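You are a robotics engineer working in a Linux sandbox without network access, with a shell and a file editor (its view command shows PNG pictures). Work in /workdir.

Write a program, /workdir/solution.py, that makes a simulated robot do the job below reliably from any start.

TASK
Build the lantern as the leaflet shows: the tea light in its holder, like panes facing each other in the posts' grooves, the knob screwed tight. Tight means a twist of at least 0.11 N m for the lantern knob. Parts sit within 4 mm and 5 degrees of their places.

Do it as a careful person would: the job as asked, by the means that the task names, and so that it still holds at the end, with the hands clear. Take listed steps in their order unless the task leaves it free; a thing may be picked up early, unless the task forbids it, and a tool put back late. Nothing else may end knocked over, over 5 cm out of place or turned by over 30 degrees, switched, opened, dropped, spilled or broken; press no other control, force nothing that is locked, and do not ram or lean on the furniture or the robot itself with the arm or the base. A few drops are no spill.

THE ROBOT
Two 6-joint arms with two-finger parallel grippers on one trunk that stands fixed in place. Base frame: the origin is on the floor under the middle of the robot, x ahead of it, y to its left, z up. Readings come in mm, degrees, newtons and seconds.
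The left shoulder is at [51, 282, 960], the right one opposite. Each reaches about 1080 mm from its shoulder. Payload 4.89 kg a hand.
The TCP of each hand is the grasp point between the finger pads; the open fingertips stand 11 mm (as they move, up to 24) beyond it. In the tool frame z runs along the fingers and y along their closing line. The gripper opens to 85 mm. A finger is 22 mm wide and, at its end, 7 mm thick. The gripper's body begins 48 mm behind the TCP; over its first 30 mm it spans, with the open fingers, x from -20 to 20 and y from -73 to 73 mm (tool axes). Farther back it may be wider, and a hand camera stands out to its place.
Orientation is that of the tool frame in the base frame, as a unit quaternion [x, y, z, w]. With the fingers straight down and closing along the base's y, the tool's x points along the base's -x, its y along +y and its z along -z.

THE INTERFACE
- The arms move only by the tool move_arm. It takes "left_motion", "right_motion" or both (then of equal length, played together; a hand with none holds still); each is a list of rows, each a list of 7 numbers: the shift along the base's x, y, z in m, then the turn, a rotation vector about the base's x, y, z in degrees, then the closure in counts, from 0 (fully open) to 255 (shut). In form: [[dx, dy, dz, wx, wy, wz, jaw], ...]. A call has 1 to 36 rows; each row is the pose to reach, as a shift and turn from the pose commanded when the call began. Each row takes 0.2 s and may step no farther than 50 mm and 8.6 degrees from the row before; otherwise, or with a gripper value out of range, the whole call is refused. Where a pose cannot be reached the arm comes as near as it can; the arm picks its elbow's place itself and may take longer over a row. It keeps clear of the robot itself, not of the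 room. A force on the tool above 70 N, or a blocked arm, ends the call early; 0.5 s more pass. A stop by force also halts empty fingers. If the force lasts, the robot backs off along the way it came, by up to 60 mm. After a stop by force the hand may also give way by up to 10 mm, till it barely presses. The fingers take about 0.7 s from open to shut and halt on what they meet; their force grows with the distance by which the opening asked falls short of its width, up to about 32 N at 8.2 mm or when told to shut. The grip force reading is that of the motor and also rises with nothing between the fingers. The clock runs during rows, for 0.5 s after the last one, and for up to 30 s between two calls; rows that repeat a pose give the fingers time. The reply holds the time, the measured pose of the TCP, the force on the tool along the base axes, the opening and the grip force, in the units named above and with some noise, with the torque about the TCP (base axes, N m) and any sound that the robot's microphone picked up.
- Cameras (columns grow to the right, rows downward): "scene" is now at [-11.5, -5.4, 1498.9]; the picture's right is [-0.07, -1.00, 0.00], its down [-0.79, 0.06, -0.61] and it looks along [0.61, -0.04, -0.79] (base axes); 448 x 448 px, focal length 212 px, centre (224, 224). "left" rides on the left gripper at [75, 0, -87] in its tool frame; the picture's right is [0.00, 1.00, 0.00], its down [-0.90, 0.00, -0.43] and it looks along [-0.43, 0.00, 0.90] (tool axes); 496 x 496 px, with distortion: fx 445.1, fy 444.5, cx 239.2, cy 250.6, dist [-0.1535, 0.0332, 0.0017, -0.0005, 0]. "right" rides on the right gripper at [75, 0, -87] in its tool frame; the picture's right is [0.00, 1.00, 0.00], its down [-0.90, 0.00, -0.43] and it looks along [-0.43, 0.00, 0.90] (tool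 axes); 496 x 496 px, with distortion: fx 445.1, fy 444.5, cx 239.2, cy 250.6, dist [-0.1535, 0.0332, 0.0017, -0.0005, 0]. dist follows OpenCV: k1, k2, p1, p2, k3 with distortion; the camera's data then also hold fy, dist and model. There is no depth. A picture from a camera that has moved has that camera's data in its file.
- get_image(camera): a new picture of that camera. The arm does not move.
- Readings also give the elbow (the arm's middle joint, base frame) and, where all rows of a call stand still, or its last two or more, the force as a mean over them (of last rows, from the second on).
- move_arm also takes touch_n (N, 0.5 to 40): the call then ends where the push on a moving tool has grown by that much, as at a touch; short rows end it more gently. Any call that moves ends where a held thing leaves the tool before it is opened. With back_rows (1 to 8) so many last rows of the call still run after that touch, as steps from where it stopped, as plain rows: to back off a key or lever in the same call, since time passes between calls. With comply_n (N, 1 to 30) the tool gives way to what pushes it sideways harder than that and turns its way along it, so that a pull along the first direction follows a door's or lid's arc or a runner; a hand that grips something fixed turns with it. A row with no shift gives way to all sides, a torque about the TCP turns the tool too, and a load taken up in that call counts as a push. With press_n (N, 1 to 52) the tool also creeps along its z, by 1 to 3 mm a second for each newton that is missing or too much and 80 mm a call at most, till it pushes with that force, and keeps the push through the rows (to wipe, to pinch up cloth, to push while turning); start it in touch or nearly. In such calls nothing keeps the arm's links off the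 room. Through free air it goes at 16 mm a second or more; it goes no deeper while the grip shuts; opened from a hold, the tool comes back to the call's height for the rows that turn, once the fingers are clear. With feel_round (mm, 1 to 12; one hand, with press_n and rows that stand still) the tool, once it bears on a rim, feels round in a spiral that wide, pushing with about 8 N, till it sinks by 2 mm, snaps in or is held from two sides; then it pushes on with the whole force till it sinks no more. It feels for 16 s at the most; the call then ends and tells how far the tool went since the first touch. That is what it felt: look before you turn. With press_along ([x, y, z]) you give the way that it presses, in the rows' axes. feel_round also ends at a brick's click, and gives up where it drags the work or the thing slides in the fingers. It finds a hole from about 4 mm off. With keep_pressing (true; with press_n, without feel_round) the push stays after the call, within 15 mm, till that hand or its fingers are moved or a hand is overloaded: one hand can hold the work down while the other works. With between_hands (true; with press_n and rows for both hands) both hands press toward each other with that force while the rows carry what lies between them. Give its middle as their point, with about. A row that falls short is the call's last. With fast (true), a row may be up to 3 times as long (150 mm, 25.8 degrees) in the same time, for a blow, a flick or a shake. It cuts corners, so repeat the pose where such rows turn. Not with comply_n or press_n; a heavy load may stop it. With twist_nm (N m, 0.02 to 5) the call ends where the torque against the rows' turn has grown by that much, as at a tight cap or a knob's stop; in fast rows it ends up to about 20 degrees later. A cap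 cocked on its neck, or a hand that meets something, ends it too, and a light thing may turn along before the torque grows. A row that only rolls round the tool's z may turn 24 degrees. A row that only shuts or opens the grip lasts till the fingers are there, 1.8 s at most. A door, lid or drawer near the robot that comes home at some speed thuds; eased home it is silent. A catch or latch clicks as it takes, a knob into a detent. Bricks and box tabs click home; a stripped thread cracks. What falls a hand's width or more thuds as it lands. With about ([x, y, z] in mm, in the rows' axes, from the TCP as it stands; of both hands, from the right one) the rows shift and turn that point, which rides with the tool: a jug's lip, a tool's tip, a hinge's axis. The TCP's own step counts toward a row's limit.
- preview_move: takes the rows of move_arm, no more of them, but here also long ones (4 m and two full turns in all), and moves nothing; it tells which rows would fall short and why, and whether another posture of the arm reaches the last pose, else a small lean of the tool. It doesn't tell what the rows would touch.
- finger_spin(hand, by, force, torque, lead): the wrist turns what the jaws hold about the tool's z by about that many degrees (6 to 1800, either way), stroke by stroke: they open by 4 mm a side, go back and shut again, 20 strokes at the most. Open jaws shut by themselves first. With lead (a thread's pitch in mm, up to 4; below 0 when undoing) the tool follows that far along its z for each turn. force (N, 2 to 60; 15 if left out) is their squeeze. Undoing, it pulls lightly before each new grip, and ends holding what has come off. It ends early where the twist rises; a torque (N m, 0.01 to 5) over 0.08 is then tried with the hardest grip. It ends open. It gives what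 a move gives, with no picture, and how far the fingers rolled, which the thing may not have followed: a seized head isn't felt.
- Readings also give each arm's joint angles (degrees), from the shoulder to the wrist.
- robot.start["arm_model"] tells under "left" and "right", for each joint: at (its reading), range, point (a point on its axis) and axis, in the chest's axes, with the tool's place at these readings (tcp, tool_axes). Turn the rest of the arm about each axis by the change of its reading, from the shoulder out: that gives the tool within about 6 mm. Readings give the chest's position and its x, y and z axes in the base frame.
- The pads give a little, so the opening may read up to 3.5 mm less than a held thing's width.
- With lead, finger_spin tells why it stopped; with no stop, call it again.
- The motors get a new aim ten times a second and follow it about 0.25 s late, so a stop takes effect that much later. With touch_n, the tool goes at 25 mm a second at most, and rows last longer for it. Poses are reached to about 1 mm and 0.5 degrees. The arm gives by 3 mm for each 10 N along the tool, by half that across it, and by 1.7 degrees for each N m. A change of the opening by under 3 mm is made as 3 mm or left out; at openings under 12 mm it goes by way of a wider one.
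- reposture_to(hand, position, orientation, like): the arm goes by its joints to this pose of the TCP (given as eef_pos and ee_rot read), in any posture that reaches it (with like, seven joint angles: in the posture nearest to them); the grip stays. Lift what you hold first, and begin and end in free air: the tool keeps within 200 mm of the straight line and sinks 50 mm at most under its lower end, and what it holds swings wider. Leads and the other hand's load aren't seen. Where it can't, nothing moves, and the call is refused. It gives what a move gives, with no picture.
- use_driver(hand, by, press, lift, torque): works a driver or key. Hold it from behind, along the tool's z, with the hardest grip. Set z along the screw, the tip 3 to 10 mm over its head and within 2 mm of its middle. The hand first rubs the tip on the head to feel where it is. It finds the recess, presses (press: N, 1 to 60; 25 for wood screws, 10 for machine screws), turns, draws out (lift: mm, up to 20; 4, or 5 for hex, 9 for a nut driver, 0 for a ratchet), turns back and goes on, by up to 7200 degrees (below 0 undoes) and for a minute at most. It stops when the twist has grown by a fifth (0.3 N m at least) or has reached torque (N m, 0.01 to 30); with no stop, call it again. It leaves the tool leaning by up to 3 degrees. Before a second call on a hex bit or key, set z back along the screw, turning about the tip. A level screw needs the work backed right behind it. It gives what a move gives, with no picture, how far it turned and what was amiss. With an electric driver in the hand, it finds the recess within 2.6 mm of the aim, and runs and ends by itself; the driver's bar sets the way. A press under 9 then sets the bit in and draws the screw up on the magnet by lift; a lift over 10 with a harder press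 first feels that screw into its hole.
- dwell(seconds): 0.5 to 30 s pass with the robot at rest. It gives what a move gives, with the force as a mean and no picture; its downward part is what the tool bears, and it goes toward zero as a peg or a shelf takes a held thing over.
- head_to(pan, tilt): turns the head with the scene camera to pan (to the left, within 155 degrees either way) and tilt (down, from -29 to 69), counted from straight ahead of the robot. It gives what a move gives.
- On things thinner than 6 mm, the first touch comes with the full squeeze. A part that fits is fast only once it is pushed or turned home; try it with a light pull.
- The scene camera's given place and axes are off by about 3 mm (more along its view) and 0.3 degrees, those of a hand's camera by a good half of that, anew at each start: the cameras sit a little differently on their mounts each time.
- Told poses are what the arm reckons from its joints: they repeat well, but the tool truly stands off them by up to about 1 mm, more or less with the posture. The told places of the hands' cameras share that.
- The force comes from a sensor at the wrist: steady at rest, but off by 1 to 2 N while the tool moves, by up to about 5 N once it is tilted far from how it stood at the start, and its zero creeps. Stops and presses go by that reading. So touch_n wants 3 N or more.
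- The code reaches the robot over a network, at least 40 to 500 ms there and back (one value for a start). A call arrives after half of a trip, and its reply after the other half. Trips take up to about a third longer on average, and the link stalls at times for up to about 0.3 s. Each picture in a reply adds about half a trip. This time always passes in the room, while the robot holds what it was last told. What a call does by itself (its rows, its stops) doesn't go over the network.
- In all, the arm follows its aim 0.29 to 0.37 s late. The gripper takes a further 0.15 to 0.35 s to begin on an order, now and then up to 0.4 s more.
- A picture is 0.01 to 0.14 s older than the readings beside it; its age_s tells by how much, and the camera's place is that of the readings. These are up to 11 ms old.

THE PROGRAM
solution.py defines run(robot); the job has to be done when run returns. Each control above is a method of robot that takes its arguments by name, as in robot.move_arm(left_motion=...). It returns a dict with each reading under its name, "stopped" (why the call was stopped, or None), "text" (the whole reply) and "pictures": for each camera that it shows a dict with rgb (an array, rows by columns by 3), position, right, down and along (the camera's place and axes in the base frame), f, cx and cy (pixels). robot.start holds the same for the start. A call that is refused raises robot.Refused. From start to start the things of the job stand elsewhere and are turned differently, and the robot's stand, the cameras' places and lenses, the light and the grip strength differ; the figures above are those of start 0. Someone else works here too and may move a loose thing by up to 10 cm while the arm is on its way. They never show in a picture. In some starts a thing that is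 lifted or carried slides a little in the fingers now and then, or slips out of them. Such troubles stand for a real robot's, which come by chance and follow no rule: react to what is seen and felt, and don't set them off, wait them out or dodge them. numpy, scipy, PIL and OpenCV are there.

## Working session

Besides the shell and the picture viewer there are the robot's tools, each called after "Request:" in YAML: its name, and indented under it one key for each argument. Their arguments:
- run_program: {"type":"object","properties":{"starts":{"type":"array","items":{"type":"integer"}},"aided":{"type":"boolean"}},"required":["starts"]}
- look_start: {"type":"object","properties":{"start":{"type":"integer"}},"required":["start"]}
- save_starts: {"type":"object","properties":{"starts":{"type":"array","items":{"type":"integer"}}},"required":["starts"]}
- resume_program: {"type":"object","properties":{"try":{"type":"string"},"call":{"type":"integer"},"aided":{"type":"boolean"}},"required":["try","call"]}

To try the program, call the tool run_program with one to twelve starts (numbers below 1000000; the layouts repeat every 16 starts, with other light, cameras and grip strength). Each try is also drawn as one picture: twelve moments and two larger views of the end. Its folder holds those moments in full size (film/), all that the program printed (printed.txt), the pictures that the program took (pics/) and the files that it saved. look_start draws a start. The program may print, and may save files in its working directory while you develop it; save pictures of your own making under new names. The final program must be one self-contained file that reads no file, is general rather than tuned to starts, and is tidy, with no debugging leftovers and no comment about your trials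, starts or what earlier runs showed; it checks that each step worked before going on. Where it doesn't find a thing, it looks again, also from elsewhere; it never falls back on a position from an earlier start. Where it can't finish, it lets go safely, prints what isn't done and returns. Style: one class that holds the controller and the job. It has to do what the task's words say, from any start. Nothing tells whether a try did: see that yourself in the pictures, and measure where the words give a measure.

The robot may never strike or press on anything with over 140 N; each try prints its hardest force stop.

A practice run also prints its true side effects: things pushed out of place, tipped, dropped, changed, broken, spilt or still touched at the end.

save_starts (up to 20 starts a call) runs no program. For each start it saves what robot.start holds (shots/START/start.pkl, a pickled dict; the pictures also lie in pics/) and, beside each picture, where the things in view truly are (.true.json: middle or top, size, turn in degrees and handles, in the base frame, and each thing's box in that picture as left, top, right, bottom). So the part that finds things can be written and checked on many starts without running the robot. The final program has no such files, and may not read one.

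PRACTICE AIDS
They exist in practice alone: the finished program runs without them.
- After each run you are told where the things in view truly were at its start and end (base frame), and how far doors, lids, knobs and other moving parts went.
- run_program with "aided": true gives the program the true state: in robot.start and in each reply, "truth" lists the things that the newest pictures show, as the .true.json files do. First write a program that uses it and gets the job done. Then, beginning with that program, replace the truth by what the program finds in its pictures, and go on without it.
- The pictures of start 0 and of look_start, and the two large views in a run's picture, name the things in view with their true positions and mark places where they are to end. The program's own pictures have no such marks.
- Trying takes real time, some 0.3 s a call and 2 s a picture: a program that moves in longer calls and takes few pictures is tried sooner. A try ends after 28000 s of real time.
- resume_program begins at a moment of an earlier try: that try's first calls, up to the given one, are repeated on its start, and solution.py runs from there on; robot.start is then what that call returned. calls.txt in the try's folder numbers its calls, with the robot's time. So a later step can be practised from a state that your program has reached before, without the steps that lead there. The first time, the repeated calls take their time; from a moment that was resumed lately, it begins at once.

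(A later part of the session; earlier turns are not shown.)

```bash
cd /workdir && cat /tmp/bash_jobs.1000/2098486057ca/stdout /tmp/bash_jobs.1000/2098486057ca/stderr; grep -v "mark" runs/031_start136/log.txt | sed -n 1,34p | cut -c1-170
```

```text
48 runs; time 24.4 missing [('030_start22', {'roof': 1}), ('030_start25', {'light': 1})]
frame      support median 0.95 lowest [((0.8), 't25'), ((0.81), 't20'), ((0.87), '131')] min merit 1.25 err med 1.0 max 2.9 030_start19
roof       support median 0.91 lowest [((0.57), '166'), ((0.59), '173'), ((0.59), '150')] min merit 0.98 err med 1.2 max 11.2 028_start166
holder     support median 0.86 lowest [((0.67), 't20'), ((0.77), 't19'), ((0.77), '173')] min merit 1.03 err med 1.0 max 2.9 030_start20
light      support median 0.88 lowest [((0.74), '131'), ((0.74), 't22'), ((0.77), 't19')] min merit 1.16 err med 1.0 max 3.2 030_start20
knob       support median 0.92 lowest [((0.75), 't20'), ((0.78), 't25'), ((0.83), 't89')] min merit 1.08 err med 1.0 max 2.3 030_start22
red pane   support median 0.81 lowest [((0.63), 't17'), ((0.64), '161'), ((0.64), '145')] min merit 0.89 err med 2.1 max 4.0 028_start171
blue pane  support median 0.83 lowest [((0.72), 't20'), ((0.76), '166'), ((0.76), 't17')] min merit 0.97 err med 1.8 max 4.3 030_start20
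post       support median 0.89 lowest [((0.75), 't20'), ((0.75), '137'), ((0.76), 't25')] min merit 0.95 err med 0.9 max 2.9 030_start25
spare false finds 2 [('028_start171', 'red pane', (0.96), (1.1), array([1028.,  245.,  822.])), ('028_start167', 'post', (0.69), (0.9), array([956., 362., 837.]))]

real	21m38.014s
user	42m5.068s
sys	0m3.459s
[525] c251 v0 plan red pane left 38 [ 866.94  192.45  866.62 -179.07   23.99   90.32] [ 779.13 -150.73  793.07    0.      0.     90.11]
[539] c256 v1 sight red pane 1.0 [-1.03 -0.17  0.02  0.38 -0.08  0.12]
[541] c258 v2 sight red pane 0.98 [-0.39 -0.43  0.01  0.17 -0.04 -0.18]
[546] c261 v3 sight red pane 0.99 [-0.13  0.15  0.    0.08 -0.12 -0.05]
[551] c263 v3 gap 2.9 32.9 [865.0, 193.3, 902.5]
[562] c268 v5 grip 0.91 [ 0.24 -0.64 -0.2   0.    0.22  0.05] off [-0.01 -0.    0.  ] at [ 0.53  0.64 49.9  -0.15 -0.14 -0.21]
[566] c271 v7 grip 0.94 [-0.4  -0.09 -0.08  0.05  0.12 -0.06] off [0.02 0.   0.  ] at [ 0.39 -0.18 33.03 -0.08 -0.25 -0.18]
[580] c277 v7 tap from [-0.1   0.26 25.8 ] to [-1.04  0.49  0.79] [-1.3, -1.2, 0.3]
[580] c279 v9 grip 0.85 [ 0.31 -0.    0.44  0.09  0.09 -0.08] off [-0.   -0.01  0.03] at [ 0.72  1.22  0.29  0.09  0.07 -0.25]
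[586] c281 v9 plan red pane left 38 [865.5  192.46 866.63 180.    24.    89.95] [ 779.13 -150.73  793.07    0.      0.     90.11]
[591] c284 v10 sight red pane 0.61 [-2.2  -2.07  0.01 -0.95  0.   -1.29]
[593] c286 v11 sight red pane 0.78 [ 1.95 -5.91  0.03 -0.68  0.06  1.07]
[599] c289 v12 sight red pane 0.77 [ 0.56  2.79 -0.01  0.1  -0.15  0.73]
[604] c291 v12 gap 2.9 32.6 [866.3, 185.5, 902.4]
[615] c296 v14 grip 0.93 [ 5.18 -0.64 -2.61  0.09  0.15  0.09] off [-0.17 -0.   -0.  ] at [ 5.83 -0.07 49.94 -0.1  -0.14  0.26]
[619] c299 v16 grip 0.92 [ 0.48 -0.03 -0.1   0.04 -0.13  0.13] off [-0.1 -0.  -0. ] at [-0.08 -0.81 33.33 -0.12 -0.02  0.13]
[629] c303 v16 tap from [-0.05 -0.12 26.43] to [ 0.15  0.08 18.23] [-0.2, -1.1, 0.7]
[629] c305 v18 grip 0.94 [-0.62 -0.05  0.46  0.1   0.35 -0.03] off [ 0.07 -0.    0.01] at [-0.12  0.   18.1  -0.09 -0.29  0.13]
[637] c308 v18 tap from [ 0.03  0.38 26.  ] to [ 0.3   0.18 17.7 ] [-0.5, -1.6, 0.4]
[637] c310 v20 grip 0.93 [-0.15 -0.2  -0.24  0.07 -0.03  0.06] off [ 0.02 -0.01  0.04] at [ 0.08 -0.06 18.02 -0.05 -0.26  0.04]
[645] c313 v20 tap from [ 1.22  0.05 26.51] to [ 1.02  0.11 18.71] [-0.7, -0.9, -0.1]
[645] c315 v22 grip 0.96 [ 0.38 -0.05  0.28 -0.18 -0.06 -0.11] off [ 0.17 -0.01  0.02] at [ 0.25 -1.33 18.32 -0.03  0.13  0.11]
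[655] c319 v22 tap from [ 0.46  1.01 26.22] to [ 0.43  0.95 18.12] [-0.1, -1.6, 0.8]
[655] c321 v24 grip 0.93 [-0.3   0.02 -0.08  0.04  0.02  0.05] off [ 0.09 -0.01  0.02] at [ 0.74 -0.52 18.33 -0.01  0.11  0.05]
[666] c326 v24 tap from [-1.05 -0.3  25.93] to [-1.08 -0.33 17.83] [-0.6, -1.0, 0.0]
[666] c328 v26 grip 0.92 [ 0.13  0.14  0.18  0.01 -0.01  0.03] off [ 0.04 -0.02  0.05] at [-0.32  0.9  17.67 -0.02  0.28  0.01]
[675] c331 v26 tap from [ 0.17 -0.68 25.47] to [ 0.07 -0.58 18.07] [-0.8, -1.4, 0.5]
[675] c333 v28 grip 0.94 [ 0.08 -0.22  0.06 -0.02  0.    0.08] off [ 0.16 -0.    0.02] at [-0.54 -0.1  18.   -0.05 -0.22  0.02]
[682] c336 v28 tap from [ 1.4   0.26 25.8 ] to [ 1.57  0.26 17.8 ] [-0.6, -1.4, 0.2]
[682] c338 v30 grip 0.93 [ 0.19  0.32 -0.27  0.11  0.14 -0.07] off [-0.1 -0.   0. ] at [ 0.77 -1.57 17.98 -0.08 -0.36  0.07]
[692] c342 v30 tap from [ 0.93  1.96 26.09] to [ 1.3   1.83 18.29] [-0.4, -1.0, 0.0]
[692] c344 v32 grip 0.93 [ 0.01 -0.37  0.04 -0.13 -0.05 -0.07] off [-0.08 -0.01  0.02] at [ 1.73 -0.97 18.26  0.47  0.01  0.05]
[701] c348 v32 tap from [-1.14  1.87 25.55] to [-1.06  1.33 17.45] [-0.4, -1.0, -0.1]
[701] c350 v34 grip 0.93 [-0.    0.21 -0.12  0.1  -0.15  0.14] off [-0.03  0.03 -0.08] at [ 1.18  0.93 17.47  0.12  0.5  -0.36]
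```

```bash
cd /workdir; wc -l src/*.py; cat src/a_geom.py; cat src/b_vision.py
```

```text
  356 src/a_geom.py
  382 src/b_vision.py
  151 src/c_plan.py
  631 src/d_job.py
   85 src/z_dev.py
 1605 total
"""Builds the lantern kit: holder, tea light, posts, panes, top frame, roof, knob.

Lengths are in mm, angles in degrees, poses are 4 x 4 matrices in the robot's base frame.
A part's own frame has its origin in the middle of its underside and z up.
"""
import itertools
from contextlib import contextmanager, suppress
from functools import lru_cache
from types import SimpleNamespace as Record

import cv2
import numpy as np
from numpy.linalg import inv as inverse
from scipy import ndimage
from scipy.spatial import ConvexHull
from scipy.spatial.transform import Rotation

X, Y, Z = np.eye(3)


# ---------------------------------------------------------------- poses

def pose(rotation=None, position=(0, 0, 0)):
    matrix = np.eye(4)
    matrix[:3, 3] = position
    if rotation is not None:
        matrix[:3, :3] = rotation
    return matrix


def turn(vector):
    """The pose that turns by a rotation vector."""
    return pose(Rotation.from_rotvec(vector, degrees=True).as_matrix())


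def shift(vector):
    return pose(None, vector)


def apply(matrix, points):
    return np.asarray(points, float) @ matrix[:3, :3].T + matrix[:3, 3]


def turn_between(a, b):
    """The rotation vector, in base axes, that takes pose a's axes to pose b's."""
    return Rotation.from_matrix(b[:3, :3] @ a[:3, :3].T).as_rotvec(degrees=True)


def nudge(step, pivot=np.zeros(3)):
    """The pose that turns by step[3:] about a pivot and shifts by step[:3]."""
    return shift(pivot + step[:3]) @ turn(step[3:]) @ shift(-pivot)


def norm(vector):
    return np.linalg.norm(vector, axis=-1)


def angle(a, b):
    return np.degrees(np.arccos(np.clip(a @ b / norm(a) / norm(b), -1, 1)))


DOWN = turn(180 * Y)


# ---------------------------------------------------------------- shapes

def rectangle(half_x, half_y, z, x=0, y=0):
    return np.array([[x + a * half_x, y + b * half_y, z]
                     for a, b in ((-1, -1), (1, -1), (1, 1), (-1, 1))], float)


def circle(radius, z, count=16):
    t = np.linspace(0, 2 * np.pi, count, endpoint=False)
    return np.c_[radius * np.cos(t), radius * np.sin(t), np.full(count, z)]


def solid(*corners):
    """A convex body: its corners, and its faces as rows (normal, offset)."""
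    corners = np.vstack(corners)
    hull = ConvexHull(corners)
    return Record(corners=corners, triangles=hull.simplices,
                  faces=np.unique(hull.equations.round(5), axis=0))


def box(half_x, half_y, low, high, x=0, y=0):
    return solid(rectangle(half_x, half_y, low, x, y), rectangle(half_x, half_y, high, x, y))


def drum(radius, low, high):
    return solid(circle(radius, low), circle(radius, high))


def skin(solids, spacing):
    """Points spread over the surface of some solids."""
    points = []
    for piece in solids:
        for a, b, c in piece.corners[piece.triangles]:
            n = int(max(norm(a - b), norm(b - c), norm(c - a)) / spacing) + 1
            i, j = np.triu_indices(n + 1)
            points.append(a + np.outer(i, b - a) / n + np.outer(n - j, c - a) / n)
    points = np.vstack(points)
    return points[np.unique(np.round(points / spacing * 1.5), axis=0, return_index=True)[1]]


def line(a, b, spacing=3.0):
    """Samples along a straight edge, as rows (point, tangent)."""
    a, b = np.asarray(a, float), np.asarray(b, float)
    length = norm(b - a)
    count = max(3, int(length / spacing))
    margin = min(1.5, length / 3) / length
    points = a + np.outer(np.linspace(margin, 1 - margin, count), b - a)
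    return np.c_[points, np.tile((b - a) / length, (count, 1))]


def loop(corners, spacing=3.0):
    return np.vstack([line(a, b, spacing) for a, b in zip(corners, np.roll(corners, -1, 0))])


def rungs(lower, upper, spacing=4.0):
    return np.vstack([line(a, b, spacing) for a, b in zip(lower, upper)])


def ring(radius, z):
    points = circle(radius, z, int(radius * 2.5))
    return np.c_[points, np.cross(Z, points) / radius]


def shape(colour, solids, edges, height, symmetry, barrels=(), painted=None):
    """A part's model.

    It looks alike after each turn by `symmetry` degrees (0 if round). Barrels (radius, low, high)
    add the outlines of round walls; `painted` lists the solids that bear its colour, if not all do.
    """
    return Record(colour=colour, solids=solids, edges=np.vstack(edges), height=height, symmetry=symmetry,
                  barrels=barrels, skin=skin(solids, 6), paint=skin(painted or solids, 4))


SOCKETS = rectangle(50, 50, 0)
BASE_TOP, RING_TOP, SOCKET_FLOOR = 24.0, 28.0, 6.0
HOLDER, HOLDER_FLOOR, LIGHT = 15.0, 2.8, 23.6
POST, PANE, FRAME, POCKET = 135.0, 105.0, 17.0, 10.0
PLUG, EAVE, CAP_FOOT, CAP_TOP, STUD_TOP = 7.5, 12.0, 40.3, 57.6, 67.8
KNOB, THREAD, PITCH, RACK = 28.0, 5.3, 1.0, 22.0


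def post_shape():
    side = 8.85
    outline = np.array([(-side, -side), (side, -side), (side, -2.3), (4, -2.3), (4, 2.3), (side, 2.3),
                        (side, side), (2.3, side), (2.3, 4), (-2.3, 4), (-2.3, side), (-side, side)])
    low, high = (np.c_[outline, np.full(12, z)] for z in (0, POST))
    outer = np.abs(outline).max(1) == side
    rounded_top = high * (0.975, 0.975, 0.998)
    edges = [loop(rounded_top, 1.5), loop(rectangle(side, side, 0), 2), rungs(low[outer], high[outer], 6)]
    return shape("white", [box(8.7, 8.7, 0, POST - 0.2)], edges, POST, 360)


def pane_shape(colour):
    low, high = rectangle(45, 1.5, 0), rectangle(45, 1.5, PANE)
    border = [box(45, 1.5, PANE - 9, PANE), box(4, 1.5, 20, PANE, x=-41), box(4, 1.5, 20, PANE, x=41)]
    prints = [loop([(-35, y, 10), (35, y, 10), (35, y, PANE - 10), (-35, y, PANE - 10)], 5) for y in (-1.5, 1.5)]
    ends = [line((x, -1.2, z), (x, 1.2, z), 0.4) for x in (-45, 45) for z in (0, PANE)]
    edges = [loop(low), loop(high), rungs(low, high)] + prints + ends
    return shape(colour, [box(45, 1.5, 0, PANE)], edges, PANE, 180, painted=border)


SHAPES = {
    "base": shape("brown", [box(66, 66, 0, BASE_TOP), drum(27, BASE_TOP, RING_TOP)],
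                  [loop(rectangle(65.85, 65.85, BASE_TOP), 4)]
                  + [loop(rectangle(9.5, 9.5, BASE_TOP, x, y), 2.5) for x, y, _ in SOCKETS], BASE_TOP, 90),
    "holder": shape("gold", [drum(22, 0, HOLDER)], [ring(22, HOLDER), ring(19.75, HOLDER), ring(22, 0)],
                    HOLDER, 0, [(22, 1, HOLDER - 1)]),
    "light": shape("white", [drum(18.9, 0, LIGHT), drum(4, LIGHT, 41)], [ring(18.85, LIGHT), ring(18.85, 0)],
                   LIGHT, 0, [(18.9, 1, LIGHT - 1), (4.2, 27, 34)], [drum(18.9, 0, LIGHT)]),
    "post": post_shape(),
    "red pane": pane_shape("red"),
    "blue pane": pane_shape("blue"),
    "frame": shape("brown", [box(66, 14, 0, FRAME, y=s * 52) for s in (-1, 1)]
                   + [box(14, 66, 0, FRAME, x=s * 52) for s in (-1, 1)],
                   [loop(rectangle(half, half, z)) for half in (65.85, 38.1) for z in (0, FRAME)]
                   + [rungs(rectangle(66, 66, 0), rectangle(66, 66, FRAME))], FRAME, 90),
    "roof": shape("green", [box(37, 37, 0, PLUG), box(18, 18, CAP_FOOT, CAP_TOP), drum(2.8, CAP_TOP, STUD_TOP),
                            solid(rectangle(70, 70, PLUG), rectangle(70, 70, EAVE), rectangle(18, 18, CAP_FOOT))],
                  [loop(rectangle(69.8, 69.8, EAVE), 4), loop(rectangle(69.8, 69.8, PLUG), 4),
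                   loop(rectangle(17.8, 17.8, CAP_TOP), 2),
                   rungs(rectangle(17.8, 17.8, CAP_FOOT), rectangle(17.8, 17.8, CAP_TOP), 2)],
                  CAP_TOP, 90, [(2.8, CAP_TOP, STUD_TOP)]),
    "knob": shape("gold", [drum(9, 0, 11), solid(circle(9, 11), circle(14, 13), circle(14, 24.5), circle(9, KNOB))],
                  [ring(14, 24.5), ring(14, 13), ring(9, 0), ring(3.3, 0)], KNOB, 0, [(14, 13, 24.5), (9, 0, 11)]),
}


def part(kind, where):
    return Record(kind=kind, shape=SHAPES[kind], solids=SHAPES[kind].solids, pose=where, home=where, placed=False)


def middle(thing):
    return apply(thing.pose, thing.shape.height / 2 * Z)


def bottom(thing):
    return apply(thing.pose, thing.shape.skin)[:, 2].min()


def sits(thing, place):
    """Whether a part is at a place, well within what the job allows."""
    off = middle(thing) - apply(place, thing.shape.height / 2 * Z)
    return norm(off) < 3 and norm(turn_between(place, thing.pose)) < 4.5


def fallen(thing):
    return tilt(thing.pose) > 25


def resting_poses(kind):
    """The ways in which a part may come to rest: upright, lying, aslant, upside down or askew in its slot."""
    tilts = {"post": (90, 102, 78), "knob": (90, 69, 180), "light": (90,),
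             "red pane": (12, -12), "blue pane": (12, -12)}.get(kind, ())
    lying = [turn(degrees * Y) @ shift(-SHAPES[kind].height / 2 * Z) for degrees in tilts]
    return [np.eye(4)] + [raised(where, -bottom(part(kind, where))) for where in lying]


def end_for_end(thing):
    """The pose of a part with its ends exchanged. A post then looks the same."""
    return thing.pose @ shift(thing.shape.height * Z) @ turn(180 * (X + Y) / np.sqrt(2))


def tip_reach(gap):
    """How far the fingertips stand beyond the TCP."""
    return np.interp(gap, [20, 27, 43, 60, 85], [24.2, 24.0, 22.1, 18.8, 11.0])


@lru_cache(maxsize=None)
def gripper(gap):
    """The hand's solids in the tool frame: fingers and palm, then camera and wrist."""
    tip, half = tip_reach(gap), gap / 2
    fingers = [solid(rectangle(15, 23, -49), rectangle(20, 43, -85), rectangle(38, 38, -105))]
    for s in (-1, 1):
        def slab(half_x, inner, outer, z):
            return rectangle(half_x, (outer - inner) / 2, z, y=s * (inner + outer) / 2)
        fingers += [solid(slab(11, half, half + 7.5, tip), slab(11, half, half + 7.5, tip - 38)),
                    solid(slab(8, half + 7, half + 14, tip - 6), slab(8, half + 7, half + 14, tip - 38)),
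                    solid(slab(15, half + 2, half + 18, tip - 37), slab(17, half + 2, half + 34, tip - 45),
                          slab(20, 6, 65 + gap / 10, -70 - gap / 4), slab(20, 6, 45, -95))]
    rear = [box(34, 14, -125, -84, x=66), box(14, 19, -123, -85, x=-43), drum(42, -290, -105)]
    return Record(fingers=fingers, solids=fingers + rear)


@lru_cache(maxsize=None)
def gripper_skin(gap):
    return skin(gripper(gap).solids, 7)


def body(solids, where):
    return Record(solids=solids, pose=where)


def hidden(eye, points, bodies):
    """Which points some body (anything with solids and a pose) hides from the eye."""
    result = np.zeros(len(points), bool)
    for other in bodies:
        local = inverse(other.pose)
        start, ends = apply(local, eye), apply(local, points)
        for piece in other.solids:
            normals, offsets = piece.faces[:, :3], piece.faces[:, 3] + 0.15
            a, b = normals @ start + offsets, ends @ normals.T + offsets
            with np.errstate(divide="ignore", invalid="ignore"):
                crossing = a / (a - b)
            enter = np.where(a > 0, np.where(b < a, crossing, np.inf), 0).max(1)
            leave = np.where((a <= 0) & (b > 0), crossing, 1).min(1)
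            result |= enter < leave
    return result


def clearance(points, bodies):
    """A lower bound, up to 20 mm, on the distance from the points to the bodies; negative inside."""
    least, low, high = 20.0, points.min(0) - 20, points.max(0) + 20
    for other in bodies:
        for piece in other.solids:
            corners = apply(other.pose, piece.corners)
            if np.all(corners.min(0) < high) and np.all(corners.max(0) > low):
                near = points[np.all((points > corners.min(0) - 20) & (points < corners.max(0) + 20), 1)]
                if len(near):
                    local = apply(inverse(other.pose), near)
                    least = min(least, (local @ piece.faces[:, :3].T + piece.faces[:, 3]).max(1).min())
    return least


# ---------------------------------------------------------------- the arms

SIDE = {"left": 1, "right": -1}
OTHER = {"left": "right", "right": "left"}
FULL_STRETCH, FULL_ROLL, LOWEST_FOREARM = 811.0, 170.0, 850.0
CAMERA = shift((75, 0, -87.5)) @ turn(-25.5 * Y) @ turn(90 * Z)


def shoulder(hand):
    return np.array([60.0, 420.0 * SIDE[hand], 960.0])


def posture(hand, tool):
    """How far the arm stretches for a pose of the tool, how far its wrist rolls, and how high its forearm ends."""
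    wrist = tool[:3, 3] - 242 * tool[:3, 2] - shoulder(hand)
    heading = np.arctan2(wrist[1], wrist[0]) + SIDE[hand] * np.arcsin(134 / max(norm(wrist[:2]), 135))
    ahead = np.array([np.cos(heading), np.sin(heading), 0])
    link = np.cross(tool[:3, 2], np.cross(Z, ahead))
    link /= norm(link)
    forearm_end = wrist - 100 * link
    roll = np.arctan2(np.cross(tool[:3, 0], link) @ tool[:3, 2], -link @ tool[:3, 0])
    return Record(stretch=np.hypot(forearm_end @ ahead, forearm_end[2]), roll=np.degrees(roll),
                  height=(shoulder(hand) + forearm_end)[2])


def reachable(hand, tool):
    arm = posture(hand, tool)
    return 280 < arm.stretch < FULL_STRETCH - 4 and abs(arm.roll) < FULL_ROLL and arm.height > LOWEST_FOREARM


def drawn_in(hand, tool):
    """The pose, moved level toward the shoulder as far as the arm's reach asks."""
    inward = (shoulder(hand) - tool[:3, 3]) * (1, 1, 0)
    for _ in range(20):
        excess = posture(hand, tool).stretch - FULL_STRETCH
        if excess < 0:
            break
        tool = shift((excess + 1) * inward / norm(inward)) @ tool
    return tool


def glide(hand, start, goal, step):
    """Poses at most a step apart from start to goal, turning the way that the wrist can."""
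    rolls = np.array([posture(hand, end).roll for end in (start, goal)])
    if abs(rolls[1] - rolls[0]) < 20:
        rolls[:] = 0
    first, last = (end @ turn(-roll * Z) for end, roll in zip((start, goal), rolls))
    way, swing = goal[:3, 3] - start[:3, 3], turn_between(first, last)
    count = 1 + int(max(norm(way) / step, (norm(swing) + abs(rolls[1] - rolls[0])) / min(7.0, step / 3)))
    return [pose((turn(t * swing) @ first @ turn(np.interp(t, (0, 1), rolls) * Z))[:3, :3], start[:3, 3] + t * way)
            for t in np.arange(1, count + 1) / count]


def pointing(yaw, lean):
    """The tool turned down, then leant about its closing line and turned about the vertical."""
    return turn(yaw * Z) @ turn(-lean * Y) @ DOWN


def upright(where):
    """The same place and heading without any tilt."""
    return shift(where[:3, 3]) @ turn(np.degrees(np.arctan2(where[1, 0], where[0, 0])) * Z)


def tilt(where):
    return angle(where[:3, 2], Z)


def raised(where, height):
    return shift(height * Z) @ where
# ---------------------------------------------------------------- pictures

def project(view, points):
    """Pixel places of points, and whether they fall inside the picture."""
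    local = apply(inverse(view.camera), points)
    depth = np.maximum(local[..., 2], 1.0)
    x, y = local[..., 0] / depth, local[..., 1] / depth
< truncated lines 371-455 >
...rgin, points[keep], [thing])
        keep[keep] = ~hidden(eye, points[keep] + 0.8 * margin, others)
    points, pixels, along = points[keep], pixels[keep], along[keep]
    if len(points) == 0:
        return None
    along /= norm(along)[:, None]
    across = np.c_[-along[:, 1], along[:, 0]]
    offsets = np.arange(-reach - 1, reach + 1.01, PROFILE_STEP)
    track = pixels[:, None] + offsets[None, :, None] * across[:, None]
    profile = sum(sample(view.image, track + k * along[:, None]) for k in (-2, -1, 0, 1, 2)) / 5
    contrast = norm(profile[:, 4:] - profile[:, :-4]) / 2
    slope = np.stack([np.sum((project(view, points + 0.1 * axis)[0] - pixels) * across, 1) / 0.1
                      for axis in np.eye(3)], 1)
    return Record(points=points, slope=slope, contrast=contrast, offsets=offsets[2:-2])


def motion_rows(found, frame):
    """Pixels by which each sample moves for a shift (mm) and a turn (degrees) in a frame."""
    lever = np.radians(np.cross(found.points - frame[:3, 3], found.slope))
    return np.c_[found.slope @ frame[:3, :3], lever @ frame[:3, :3]]


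def strength(contrast):
    contrast = np.maximum(contrast - 2, 0)
    return contrast / (contrast + 8)


def nearest_edges(found, width):
    """For each sample, how far off the best nearby edge lies, and its strength."""
    c = found.contrast
    peak = (c[:, 1:-1] >= c[:, :-2]) & (c[:, 1:-1] > c[:, 2:])
    merit = peak * np.sqrt(c[:, 1:-1]) * np.exp(-0.5 * (found.offsets[1:-1] / width) ** 2)
    rows, k = np.arange(len(c)), merit.argmax(1) + 1
    before, top, after = c[rows, k - 1], c[rows, k], c[rows, k + 1]
    fine = 0.5 * (before - after) / np.minimum(before - 2 * top + after, -1e-6)
    return found.offsets[k] + PROFILE_STEP * np.clip(fine, -1, 1), strength(top) * (merit.max(1) > 0)


def best_step(founds, frame, spread):
    """The shift and turn in a frame, within about the spread, that lays the most samples on edges."""
    rows = np.vstack([motion_rows(found, frame) for found in founds]) * spread
    merit = strength(np.vstack([found.contrast for found in founds]))
    offsets = founds[0].offsets
    merit = np.pad(merit - 0.5 * ndimage.uniform_filter1d(merit, 17, axis=1), ((0, 0), (1, 1)))
    random = np.random.default_rng(0)
    steps = np.vstack([np.zeros(6), random.normal(size=(1500, 6)) * 0.7])
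    effect = np.sqrt((rows ** 2).mean(0)) + 1e-6
    blur = min(4.0, max(1.0, effect.max() / 2.5))
    for _ in range(7):
        smooth = ndimage.gaussian_filter1d(merit, blur / PROFILE_STEP, axis=1, mode="constant")
        index = np.rint((steps @ rows.T - offsets[0]) / PROFILE_STEP).astype(int) + 1
        score = smooth[np.arange(len(rows)), np.clip(index, 0, len(offsets) + 1)].mean(1)
        best = steps[np.argsort(-score * (1 - 0.01 * (steps ** 2).sum(1)))[:25]]
        scatter = np.minimum(0.6 * blur / effect, 0.3)
        steps = np.vstack([best, np.repeat(best, 24, 0) + random.normal(size=(600, 6)) * scatter])
        blur = max(0.5, blur * 0.65)
    return best[0] * spread


def own_frame(thing):
    """Level axes on top of a part, which is where it is best seen."""
    top = middle(thing) + abs(thing.pose[2, 2]) * thing.shape.height / 2 * Z
    return pose(upright(thing.pose)[:3, :3], top)


def search(views, thing, bodies, spread, frame=None):
    """Moves the thing to where its edges match best. The spread is in the frame, or in the thing's own."""
    frame = own_frame(thing) if frame is None else frame
    for scale in (1.0, 0.3):
        nearest = min(norm(view.camera[:3, 3] - middle(thing)) for view in views)
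        sway = max(spread[:3]) + np.radians(max(spread[3:])) * 60
        reach = int(np.clip(1.5 * scale * sway * views[0].focal[0] / nearest, 5, 40))
        founds = [found for found in (edges_in_view(view, thing, bodies, reach) for view in views) if found]
        if founds:
            step = best_step(founds, frame, scale * np.asarray(spread, float))
            thing.pose = frame @ nudge(step) @ inverse(frame) @ thing.pose


def register(view, things, bodies, spread):
    """Shifts the camera so that things of known pose match the picture."""
    founds = [found for found in (edges_in_view(view, thing, bodies, 14) for thing in things) if found]
    if sum(len(found.points) for found in founds) > 30:
        view.camera = view.camera @ nudge(-best_step(founds, view.camera, np.asarray(spread, float)))


def refine(views, free, fixed, bodies, slack, mount_spread=None):
    """Least squares on the edges, for the poses of the free things and of the cameras.

    free lists (thing, spread, frame) as for search. Each camera is tied by its slack (mm, degrees)
    to view.told @ view.mount. With mount_spread, a further correction shared by all views is returned.
    """
    size = 6 * (len(free) + len(views) + 1)
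    frames = [own_frame(thing) if frame is None else frame for thing, _, frame in free]
    spreads = np.r_[np.ravel([spread for _, spread, _ in free]), np.tile(np.repeat(slack, 3), len(views)),
                    np.repeat(mount_spread or (1e-4, 1e-4), 3)]
    state = np.zeros(size)
    for k, view in enumerate(views, len(free)):
        offset = inverse(view.told @ view.mount) @ view.camera
        state[6 * k:6 * k + 6] = np.r_[offset[:3, 3], turn_between(np.eye(4), offset)]
    starts = [thing.pose for thing, _, _ in free]
    for width in (1.5, 1.0, 0.8):
        rows, misses, strengths = [], [], []
        for v, view in enumerate(views, len(free)):
            for t, thing in enumerate([entry[0] for entry in free] + list(fixed)):
                found = edges_in_view(view, thing, bodies, 3)
                if found:
                    block = np.zeros((len(found.points), size))
                    block[:, 6 * v:6 * v + 6] = block[:, -6:] = -motion_rows(found, view.camera)
                    if t < len(free):
                        block[:, 6 * t:6 * t + 6] = motion_rows(found, frames[t])
                    miss, weight = nearest_edges(found, width)
                    rows.append(block), misses.append(miss), strengths.append(weight)
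        if not rows:
            break
        rows, misses, strengths = np.vstack(rows), np.concatenate(misses), np.concatenate(strengths)
        step = np.zeros(size)
        for _ in range(4):
            weight = strengths / (1 + ((misses - rows @ step) / (0.6 * width)) ** 2) ** 2 / 0.8 ** 2
            step = np.linalg.solve((rows.T * weight) @ rows + np.diag(spreads ** -2.0),
                                   rows.T @ (weight * misses) - state / spreads ** 2)
        state += step
        for t, (thing, _, _) in enumerate(free):
            thing.pose = frames[t] @ nudge(state[6 * t:6 * t + 6]) @ inverse(frames[t]) @ starts[t]
        for v, view in enumerate(views, len(free)):
            view.camera = view.told @ view.mount @ nudge(state[-6:]) @ nudge(state[6 * v:6 * v + 6])
    return nudge(state[-6:])


def edge_hits(views, thing, bodies):
    """For each of the thing's visible edge samples, how well it lies on an edge in the pictures."""
    hits = [np.zeros(0)]
    for view in views:
        found = edges_in_view(view, thing, bodies, 3)
        if found:
            width = np.clip(0.4 * norm(found.slope).mean(), 1.0, 1.8)
            miss, weight = nearest_edges(found, width)
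            hits.append(ramp(np.abs(miss) / width, 1.6, 0.8) * ramp(weight, 0.05, 0.25))
    return np.concatenate(hits)


def edge_support(views, thing, bodies):
    hits = edge_hits(views, thing, bodies)
    return hits.mean() if len(hits) >= 12 else 0.0


# ---------------------------------------------------------------- finding parts

CELL = 3.0
FAIR_FIT, GOOD_FIT = 0.55, 0.66
CLOSER = np.array([0.5, 0.5, 0.05, 1, 1, 0.3])


def colour_at(views, colour, points):
    """How much a grid of points has the colour in the views that show each; less where few do."""
    total, count = 0, 0
    for view in views:
        pixels, inside = project(view, points)
        maps = colour_maps(view)
        seen = inside * sample(maps["open"], pixels)
        total, count = total + seen * sample(maps[colour], pixels), count + seen
    return (1.3 * total / (count + 0.9)).astype(np.float32), (count > 0.5).astype(np.float32)


def colour_matches(views, kind, rest, floor, centre, half, count):
    """The poses on a floor, within `half` of a centre, where the colours best suit a part resting so."""
    model = SHAPES[kind]
    points = apply(rest, model.paint)
    if model.colour == "white" and tilt(rest) == 0:
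        points = points[points[:, 2] > points[:, 2].max() - 2]
    layers = np.rint((points[:, 2] - points[:, 2].max()) / 20)
    heights = {layer: points[layers == layer, 2].mean() for layer in np.unique(layers)}
    size = int(norm(points[:, :2]).max() / CELL) + 6
    axes = [np.arange(c - h - size * CELL, c + h + size * CELL, CELL) for c, h in zip(centre, half)]
    grid = np.stack(np.meshgrid(*axes, 0.0, indexing="ij"), -1)[:, :, 0]
    planes = {layer: colour_at(views, model.colour, grid + (floor + z) * Z) for layer, z in heights.items()}
    widest = max(heights, key=lambda layer: (np.ptp(points[layers == layer, :2], axis=0).sum().round(-1), layer))

    def blend(layer, mask):
        return np.array([cv2.filter2D(plane, -1, mask.astype(np.float32)) for plane in planes[layer]])

    period = 180 if tilt(rest) else model.symmetry
    yaws = np.arange(0, period, 7.5) if period and size > 12 else [0]
    scores = []
    for yaw in yaws:
        cells = np.rint(apply(turn(yaw * Z), points)[:, :2] / CELL).astype(int) + size
        masks = {layer: np.zeros((2 * size + 1,) * 2, bool) for layer in heights}
        for layer, mask in masks.items():
            mask[tuple(cells[layers == layer].T)] = True
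        apart = ndimage.distance_transform_edt(~np.any(list(masks.values()), 0)) * CELL
        on, seen = sum(blend(layer, mask) for layer, mask in masks.items())
        off, around = blend(widest, (apart > 5) & (apart < 13))
        scores.append(on / np.maximum(seen, 0.5 * sum(map(np.sum, masks.values()))) - off / np.maximum(around, 1))
    best, which = np.max(scores, 0), np.argmax(scores, 0)
    within = np.all(np.abs(grid[..., :2] - centre) <= half, -1)
    peaks = np.argwhere((best == ndimage.maximum_filter(best, 7)) & (best > 0.25) & within)
    peaks = sorted(map(tuple, peaks), key=lambda cell: -best[cell])[:count]
    return [(best[cell], shift(grid[cell] + floor * Z) @ turn(yaws[which[cell]] * Z) @ rest) for cell in peaks]


def loose_spread(thing):
    """How far a roughly placed part may be off. The broad ones may rest aslant on something."""
    if fallen(thing) or "pane" in thing.kind and tilt(thing.pose) > 6:
        return np.full(6, 5.0)
    tilts = {"roof": (8, 8), "frame": (3, 3), "post": (0.3, 0.3), "red pane": (1.8, 0.2), "blue pane": (1.8, 0.2)}
    reach = 7 if thing.kind == "roof" else 4
    rise = 0.3 if thing.shape.height > 100 else reach
    return np.array([reach, reach, rise, *tilts.get(thing.kind, (1, 1)), 5 if thing.shape.symmetry else 1e-3])


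def settle(views, thing, bodies, spread, slack=(0.4, 0.06)):
    """Fits a part to the views and returns how well it fits."""
    search(views, thing, bodies, spread)
    refine([Record(**vars(view)) for view in views], [(thing, spread, None)], [], bodies, slack)
    return edge_support(views, thing, bodies)


def best_of(views, thing, bodies, poses):
    """Gives the thing that one of the poses which the views support best."""
    others = [other for other in bodies if other is not thing]
    thing.pose = max(poses, key=lambda where: np.sum(edge_hits(views, part(thing.kind, where), others) - 0.6))


def tell_sides(views, thing, bodies):
    """Finds which of a post's sides have the grooves, or which end of another fallen part is its top."""
    if thing.kind == "post":
        best_of(views, thing, bodies, alike(thing.pose, 90))
    elif fallen(thing):
        best_of(views, thing, bodies, [thing.pose, end_for_end(thing)])


def find_heading(views, thing, bodies):
    """Finds which way a post or a fallen part is turned, which the colours don't tell."""
    if fallen(thing):
        headings, spread = [0] if thing.kind == "post" else range(0, 360, 30), [4, 4, 6, 8, 8, 12]
    else:
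        headings, spread = (0, 30, 60), [3, 3, 0.3, 0.4, 0.4, 12]
    poses = []
    for guess in [nudge(np.r_[0, 0, 0, heading * Z], middle(thing)) @ thing.pose for heading in headings]:
        thing.pose = guess
        search(views, thing, bodies, np.array(spread))
        poses.append(thing.pose)
    best_of(views, thing, bodies, poses)
    tell_sides(views, thing, bodies)


def overlap(thing, others):
    points = apply(thing.pose, thing.shape.skin)
    return any(clearance(points, [other]) < (-1.2 if "pane" in other.kind else -4) for other in others)


def detect(views, kind, count, known, fixtures, floor, centre, half, rest=np.eye(4)):
    """Up to `count` parts of a kind that the views show, other than the known ones; the surest first."""
    found = []
    for colour, where in colour_matches(views, kind, rest, floor, centre, half, 6 * count + 4):
        thing = part(kind, where)
        showing = [view for view in views if project(view, middle(thing))[1]]
        if not showing or any(norm(middle(thing) - middle(other)) < 14 for other in known + found):
            continue
        if kind == "post" or fallen(thing):
            find_heading(showing, thing, known + fixtures)
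        support = settle(showing, thing, known + fixtures, loose_spread(thing))
        above = (bottom(thing) if tilt(rest) else thing.pose[2, 3]) - floor
        if abs(above) < 4.5 and kind != "roof":
            thing.pose = raised(thing.pose, -above)
            support = settle(showing, thing, known + fixtures, loose_spread(thing) * CLOSER)
        thing.merit = support + colour / 2; thing.support = support
        needed = GOOD_FIT if thing.shape.colour == "white" else FAIR_FIT
        free = (clearance(middle(thing)[None], known + fixtures) > 0
                and not overlap(thing, [other for other in known if not other.placed]))
        if support > needed and thing.merit > 0.85 and free:
            found.append(thing)
        if sum(other.merit > 1.0 for other in found) >= count:
            break
    chosen = []
    for thing in sorted(found, key=lambda thing: -thing.merit):
        if len(chosen) < count and not overlap(thing, chosen):
            chosen.append(thing)
    return chosen


def racks(things, floor):
    """The racks in which the posts and the panes stand, each as the hull of two neighbours' feet."""
    found = []
    for a, b in itertools.combinations(things, 2):
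        if a.shape.height == b.shape.height > 100 and norm(a.pose[:2, 3] - b.pose[:2, 3]) < 70:
            half = (21, 21) if a.kind == "post" else (57, 17)
            feet = np.vstack([apply(thing.pose, rectangle(*half, 0)) for thing in (a, b)]) * (1, 1, 0)
            found.append(body([solid(feet, feet + 22 * Z)], shift(floor * Z)))
    return found
```

```bash
cd /workdir; sed -n 1,100p src/b_vision.py; cat src/c_plan.py
```

```text
# ---------------------------------------------------------------- pictures

def project(view, points):
    """Pixel places of points, and whether they fall inside the picture."""
    local = apply(inverse(view.camera), points)
    depth = np.maximum(local[..., 2], 1.0)
    x, y = local[..., 0] / depth, local[..., 1] / depth
    k1, k2, p1, p2, k3 = view.dist
    r2 = np.minimum(x * x + y * y, 1.0)
    radial = 1 + r2 * (k1 + r2 * (k2 + r2 * k3))
    u = view.focal[0] * (x * radial + 2 * p1 * x * y + p2 * (r2 + 2 * x * x)) + view.centre[0]
    v = view.focal[1] * (y * radial + 2 * p2 * x * y + p1 * (r2 + 2 * y * y)) + view.centre[1]
    rows, columns = view.image.shape[:2]
    inside = (local[..., 2] > 30) & (u > 4) & (u < columns - 5) & (v > 4) & (v < rows - 5)
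    return np.stack([u, v], -1), inside


def sample(image, pixels):
    return cv2.remap(image, pixels.astype(np.float32), None, cv2.INTER_LINEAR, borderMode=cv2.BORDER_REPLICATE)


def rays(view, pixels):
    matrix = np.array([[view.focal[0], 0, view.centre[0]], [0, view.focal[1], view.centre[1]], [0, 0, 1]])
    flat = cv2.undistortPoints(np.asarray(pixels, float).reshape(-1, 1, 2), matrix, view.dist).reshape(-1, 2)
    return np.c_[flat, np.ones(len(flat))] @ view.camera[:3, :3].T


def make_view(picture, mount, hands):
    """A picture with its camera's pose, corrected by the mount, and the hands that may be in it."""
    axes = Rotation.from_matrix(np.array([picture["right"], picture["down"], picture["along"]]).T)
    told = pose(axes.as_matrix(), picture["position"])
    return Record(image=np.asarray(picture["rgb"], np.float32), told=told, mount=mount, camera=told @ mount,
                  focal=(picture["f"], picture.get("fy", picture["f"])), centre=(picture["cx"], picture["cy"]),
                  dist=np.array(picture.get("dist", [0] * 5), float), hands=hands, colours=None)


def ramp(values, zero, one):
    return np.clip((values - zero) / (one - zero), 0, 1)


def colour_maps(view):
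    """How much each pixel looks like each of the parts' colours, judged against the pale green board."""
    if view.colours is None:
        logs = np.log(cv2.GaussianBlur(view.image, (0, 0), 0.7) + 4)
        few = logs[::4, ::4].reshape(-1, 3)
        pale = few[(np.ptp(few, axis=1) < 0.36) & (few.mean(1) > np.percentile(few.mean(1), 90) - 0.5)]
        board = pale[pale[:, 0] - pale[:, 1] <= np.percentile(pale[:, 0] - pale[:, 1], 70)] if len(pale) else few
        logs -= np.median(board, 0)
        ceiling = np.log(260) - np.median(board, 0).mean()
        light, red, blue = logs.mean(2), logs[..., 0] - logs[..., 1], logs[..., 2] - logs[..., 1]
        lit, glare = ramp(light, -2.0, -1.6), ramp(view.image[..., 0], 235, 250)
        rows, columns = light.shape
        grid = np.stack(np.meshgrid(np.arange(2, columns, 4), np.arange(2, rows, 4)), -1)
        eye = view.camera[:3, 3]
        covered = hidden(eye, eye + 400 * rays(view, grid), view.hands).reshape(grid.shape[:2])
        covered = ndimage.binary_dilation(covered, iterations=2).astype(np.float32)
        view.colours = {
            "open": 1 - cv2.resize(covered, (columns, rows), interpolation=cv2.INTER_NEAREST),
            "brown": lit * ramp(red, 0.12, 0.22) * ramp(red, 0.7, 0.55) * ramp(red + blue, 0.0, 0.1),
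            "gold": np.maximum(lit * ramp(blue, -0.3, -0.45) * ramp(red, -0.05, 0.05), glare * ramp(blue, -0.1, -0.2)),
            "green": lit * ramp(red, -0.15, -0.3) * ramp(blue, -0.12, -0.25),
            "red": lit * ramp(red, 0.4, 0.6) * ramp(blue, -0.5, -0.3),
            "blue": lit * ramp(blue, 0.12, 0.25) * ramp(red, 0.15, 0.05),
            "white": ramp(blue, -0.2, -0.1) * np.maximum(ramp(light, -0.05, 0.15) * ramp(red, 0.02, 0.07),
                                                         glare * ramp(light, 0.4 * ceiling, 0.8 * ceiling)),
        }
    return view.colours


# ---------------------------------------------------------------- fitting models to edges

PROFILE_STEP = 0.5


def edges_in_view(view, thing, bodies, reach):
    """The thing's visible edge samples, with the picture's contrast across each up to `reach` pixels away."""
    eye = view.camera[:3, 3]
    edges = [thing.shape.edges]
    local_eye = apply(inverse(thing.pose), eye)
    for radius, low, high in thing.shape.barrels:
        spread = np.arccos(min(1.0, radius / max(norm(local_eye[:2]), 1e-6)))
        for bearing in np.arctan2(local_eye[1], local_eye[0]) + np.array([-spread, spread]):
            foot = radius * np.array([np.cos(bearing), np.sin(bearing), 0])
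            edges.append(line(foot + low * Z, foot + high * Z, 1.2))
    edges = np.vstack(edges)
    points, tangents = apply(thing.pose, edges[:, :3]), edges[:, 3:] @ thing.pose[:3, :3].T
    pixels, keep = project(view, points)
    along = project(view, points + tangents)[0] - pixels
    keep &= norm(along) > 0.12 * view.focal[0] / norm(points - eye)
    others = [other for other in bodies if other is not thing] + view.hands
    for margin in np.array([[1, 1, 0], [-1, -1, 0], [1, -1, 0], [-1, 1, 0]]) @ view.camera[:3, :3].T:
        keep[keep] = ~hidden(eye + 0.06 * norm(local_eye) * margin, points[keep], [thing])
        keep[keep] = ~hidden(eye, points[keep] + 0.8 * margin, others)
    points, pixels, along = points[keep], pixels[keep], along[keep]
    if len(points) == 0:
        return None
    along /= norm(along)[:, None]
    across = np.c_[-along[:, 1], along[:, 0]]
    offsets = np.arange(-reach - 1, reach + 1.01, PROFILE_STEP)
    track = pixels[:, None] + offsets[None, :, None] * across[:, None]
# ---------------------------------------------------------------- grasps and routes

PAD = 6.0
LEANS = (0, 8, 16, 24, 32, 40, 48, 60, -10, -20, -30, -40, -50, -60)


def grasp_style(width, opening, points, roll_step, depth, leans=LEANS):
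    """How a part is held, and how deep it sinks into its place.

    The points, best first, are where the pads bear, PAD mm behind the fingertips.
    """
    grasps = []
    for (rank, point), roll, lean in itertools.product(enumerate(points), range(0, 360, roll_step), leans):
        tool = turn(roll * Z) @ shift(point) @ pointing(0, lean) @ shift((PAD - tip_reach(width)) * Z)
        grasps.append(Record(tool=tool, lean=lean, cost=4 * rank + (lean if lean >= 0 else 10 - 1.5 * lean)))
    return Record(width=width, opening=opening, grasps=grasps, depth=depth)


PANE_STYLE = grasp_style(3, 26, [(x, 0, PANE - z) for z in (24, 15) for x in (0, 16)], 180,
                         SOCKET_FLOOR + POST - BASE_TOP)
STYLES = {
    "holder": grasp_style(44, 58, [(0, 0, z) for z in (11.5, 13.5, 15.5)], 15, RING_TOP - BASE_TOP),
    "light": grasp_style(38, 52, [(0, 0, z) for z in (20, 22, 24)], 15, HOLDER - HOLDER_FLOOR),
    "post": grasp_style(18, 34, [(x, 0, POST - z) for z in (30, 45, 60) for x in (0, -4, 4)], 90,
                        BASE_TOP - SOCKET_FLOOR),
    "red pane": PANE_STYLE,
    "blue pane": PANE_STYLE,
    "frame": grasp_style(28, 44, [(0, y, z) for z in (8, 10) for y in (52, -52)], 90, POCKET),
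    "roof": grasp_style(36, 54, [(0, 0, CAP_FOOT + z) for z in (7.5, 9.5, 12)], 90, PLUG),
    "knob": grasp_style(28, 44, [(0, 0, 17), (0, 0, 14)], 15, STUD_TOP - CAP_TOP - THREAD,
                        LEANS + (120, 132, 140, -120, -132, -140)),
}


def rack_depth(thing):
    """How deep a loose part stands: posts and panes are in racks, the rest on the bench."""
    return RACK if thing.shape.height > 100 else 0.0


def alike(where, symmetry):
    """The poses in which a part looks the same as in the given one."""
    return [where @ turn(roll * Z) for roll in range(0, 360, symmetry or 15)]


def stopovers(thing, slots):
    """The places (each a list of poses) for setting a part down on its way; on its side if it is upside down."""
    if tilt(thing.pose) < 150:
        return [alike(slot, 90 if thing.kind == "post" else thing.shape.symmetry) for slot in slots]
    spots = slots + [shift(np.r_[thing.pose[:2, 3], bottom(thing)])]
    return [alike(heading @ resting_poses(thing.kind)[1], 0) for spot in spots for heading in alike(spot, 45)]


def stance(thing):
    """The pose in which to take a part: upright, or squarely on its side, unless it really rests aslant."""
    if fallen(thing):
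        roll = np.degrees(np.arctan2(thing.pose[2, 1], thing.pose[2, 0]))
        return thing.pose @ turn(((roll + 45) % 90 - 45) * Z)
    return upright(thing.pose) if tilt(thing.pose) < (2 if thing.kind == "roof" else 6) else thing.pose


def strain(hand, tools):
    """A cost for how near the arm comes to its limits at these poses; infinite beyond them.

    The last of its reach costs most, since that is needed to make up for a part that has slid.
    """
    cost = 0.0
    for tool in tools:
        if not reachable(hand, tool):
            return np.inf
        arm = posture(hand, tool)
        reach = np.interp(FULL_STRETCH - arm.stretch, [0, 20, 70], [110, 9, 0])
        cost = max(cost, reach + abs(arm.roll) / 30 + max(0, 940 - arm.height) / 2)
    return cost


def hand_clearance(tool, gaps, obstacles):
    return min(clearance(apply(tool, gripper_skin(round(gap))), obstacles) for gap in gaps)


def shaft_clearance(tool, gaps, obstacles):
    """The least room that the hand has at a pose and on its way straight up from there."""
    room = hand_clearance(tool, gaps, obstacles)
    for height in range(15, 200, 15):
        if room > 0:
            room = min(room, hand_clearance(raised(tool, height), gaps[:1], obstacles) - 1)
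    return room


def plan_transfer(thing, targets, obstacles, depth, lean=180):
    """The easiest hand, grasp and target for taking a part from where it is to one of the targets."""
    style = STYLES[thing.kind]
    start, gaps = stance(thing), (style.opening, style.width)
    picks = []
    for hand, grasp in itertools.product(SIDE, (grasp for grasp in style.grasps if abs(grasp.lean) <= lean)):
        tool = start @ grasp.tool
        picks.append((grasp.cost + strain(hand, [tool, raised(tool, 45)]), hand, grasp.tool))
    best = None
    for cost, hand, grasp in sorted(picks, key=lambda pick: pick[0]):
        if cost >= (best.cost if best else np.inf):
            break
        room = shaft_clearance(start @ grasp, gaps, obstacles)
        if room < 0.8:
            continue
        costs = [cost + 2 * max(0, 8 - room) + norm(turn_between(start, target)) / 60
                 + strain(hand, [target @ grasp, raised(target @ grasp, depth + 8)]) for target in targets]
        for k in np.argsort(costs):
            if costs[k] >= (best.cost if best else np.inf):
                break
            if shaft_clearance(targets[k] @ grasp, gaps, obstacles) > 0.8:
                best = Record(cost=costs[k], hand=hand, grasp=grasp, target=targets[k], depth=depth)
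                break
    return best


def plan_route(hand, start, goal, points, obstacles, lowest):
    """A way up, across and down on which the points (in the tool frame) keep off the obstacles.

    On the way across they also stay above the height `lowest`. A short way may go straight.
    """
    least = min(0.5, *(clearance(apply(end, points), obstacles) - 1 for end in (start, goal)))
    low = max(end[2, 3] + max(0, lowest - apply(end, points)[:, 2].min()) for end in (start, goal))
    ways = [([start, goal], [least])] if norm(goal[:2, 3] - start[:2, 3]) < 30 else []
    for height in np.arange(low, low + 320, 20):
        tops = [drawn_in(hand, raised(end, height - end[2, 3])) for end in (start, goal)]
        ways.append(([start, *tops, goal], [least, 18, least]))
    for corners, margins in ways:
        if all(clearance(apply(drawn_in(hand, tool), points), obstacles) >= margin
               for a, b, margin in zip(corners, corners[1:], margins) for tool in glide(hand, a, b, 18)):
            return corners
    return None


def aimed(attitude, target, distance):
    """The tool's pose with this attitude in which its camera looks straight at a target."""
    camera = attitude @ CAMERA
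    return shift(target - distance * camera[:3, 2] - camera[:3, 3]) @ attitude


def vantages(target, distances):
    """Tool poses from which the hand's camera sees a target from above."""
    for distance, yaw, lean, sway in itertools.product(distances, range(0, 360, 30),
                                                       (-40, -25, -10, 5, 20), (0, -25, 25)):
        yield aimed(pointing(yaw, lean) @ turn(sway * X), target, distance)


def side_vantages(hand, target):
    """Tool poses from which the hand's camera sees a target aslant from the hand's own side, the best first."""
    for distance, yaw in itertools.product((380, 430, 480, 540), (45, 58, 32)):
        yield aimed(pointing(-yaw * SIDE[hand], 35), target, distance)
```

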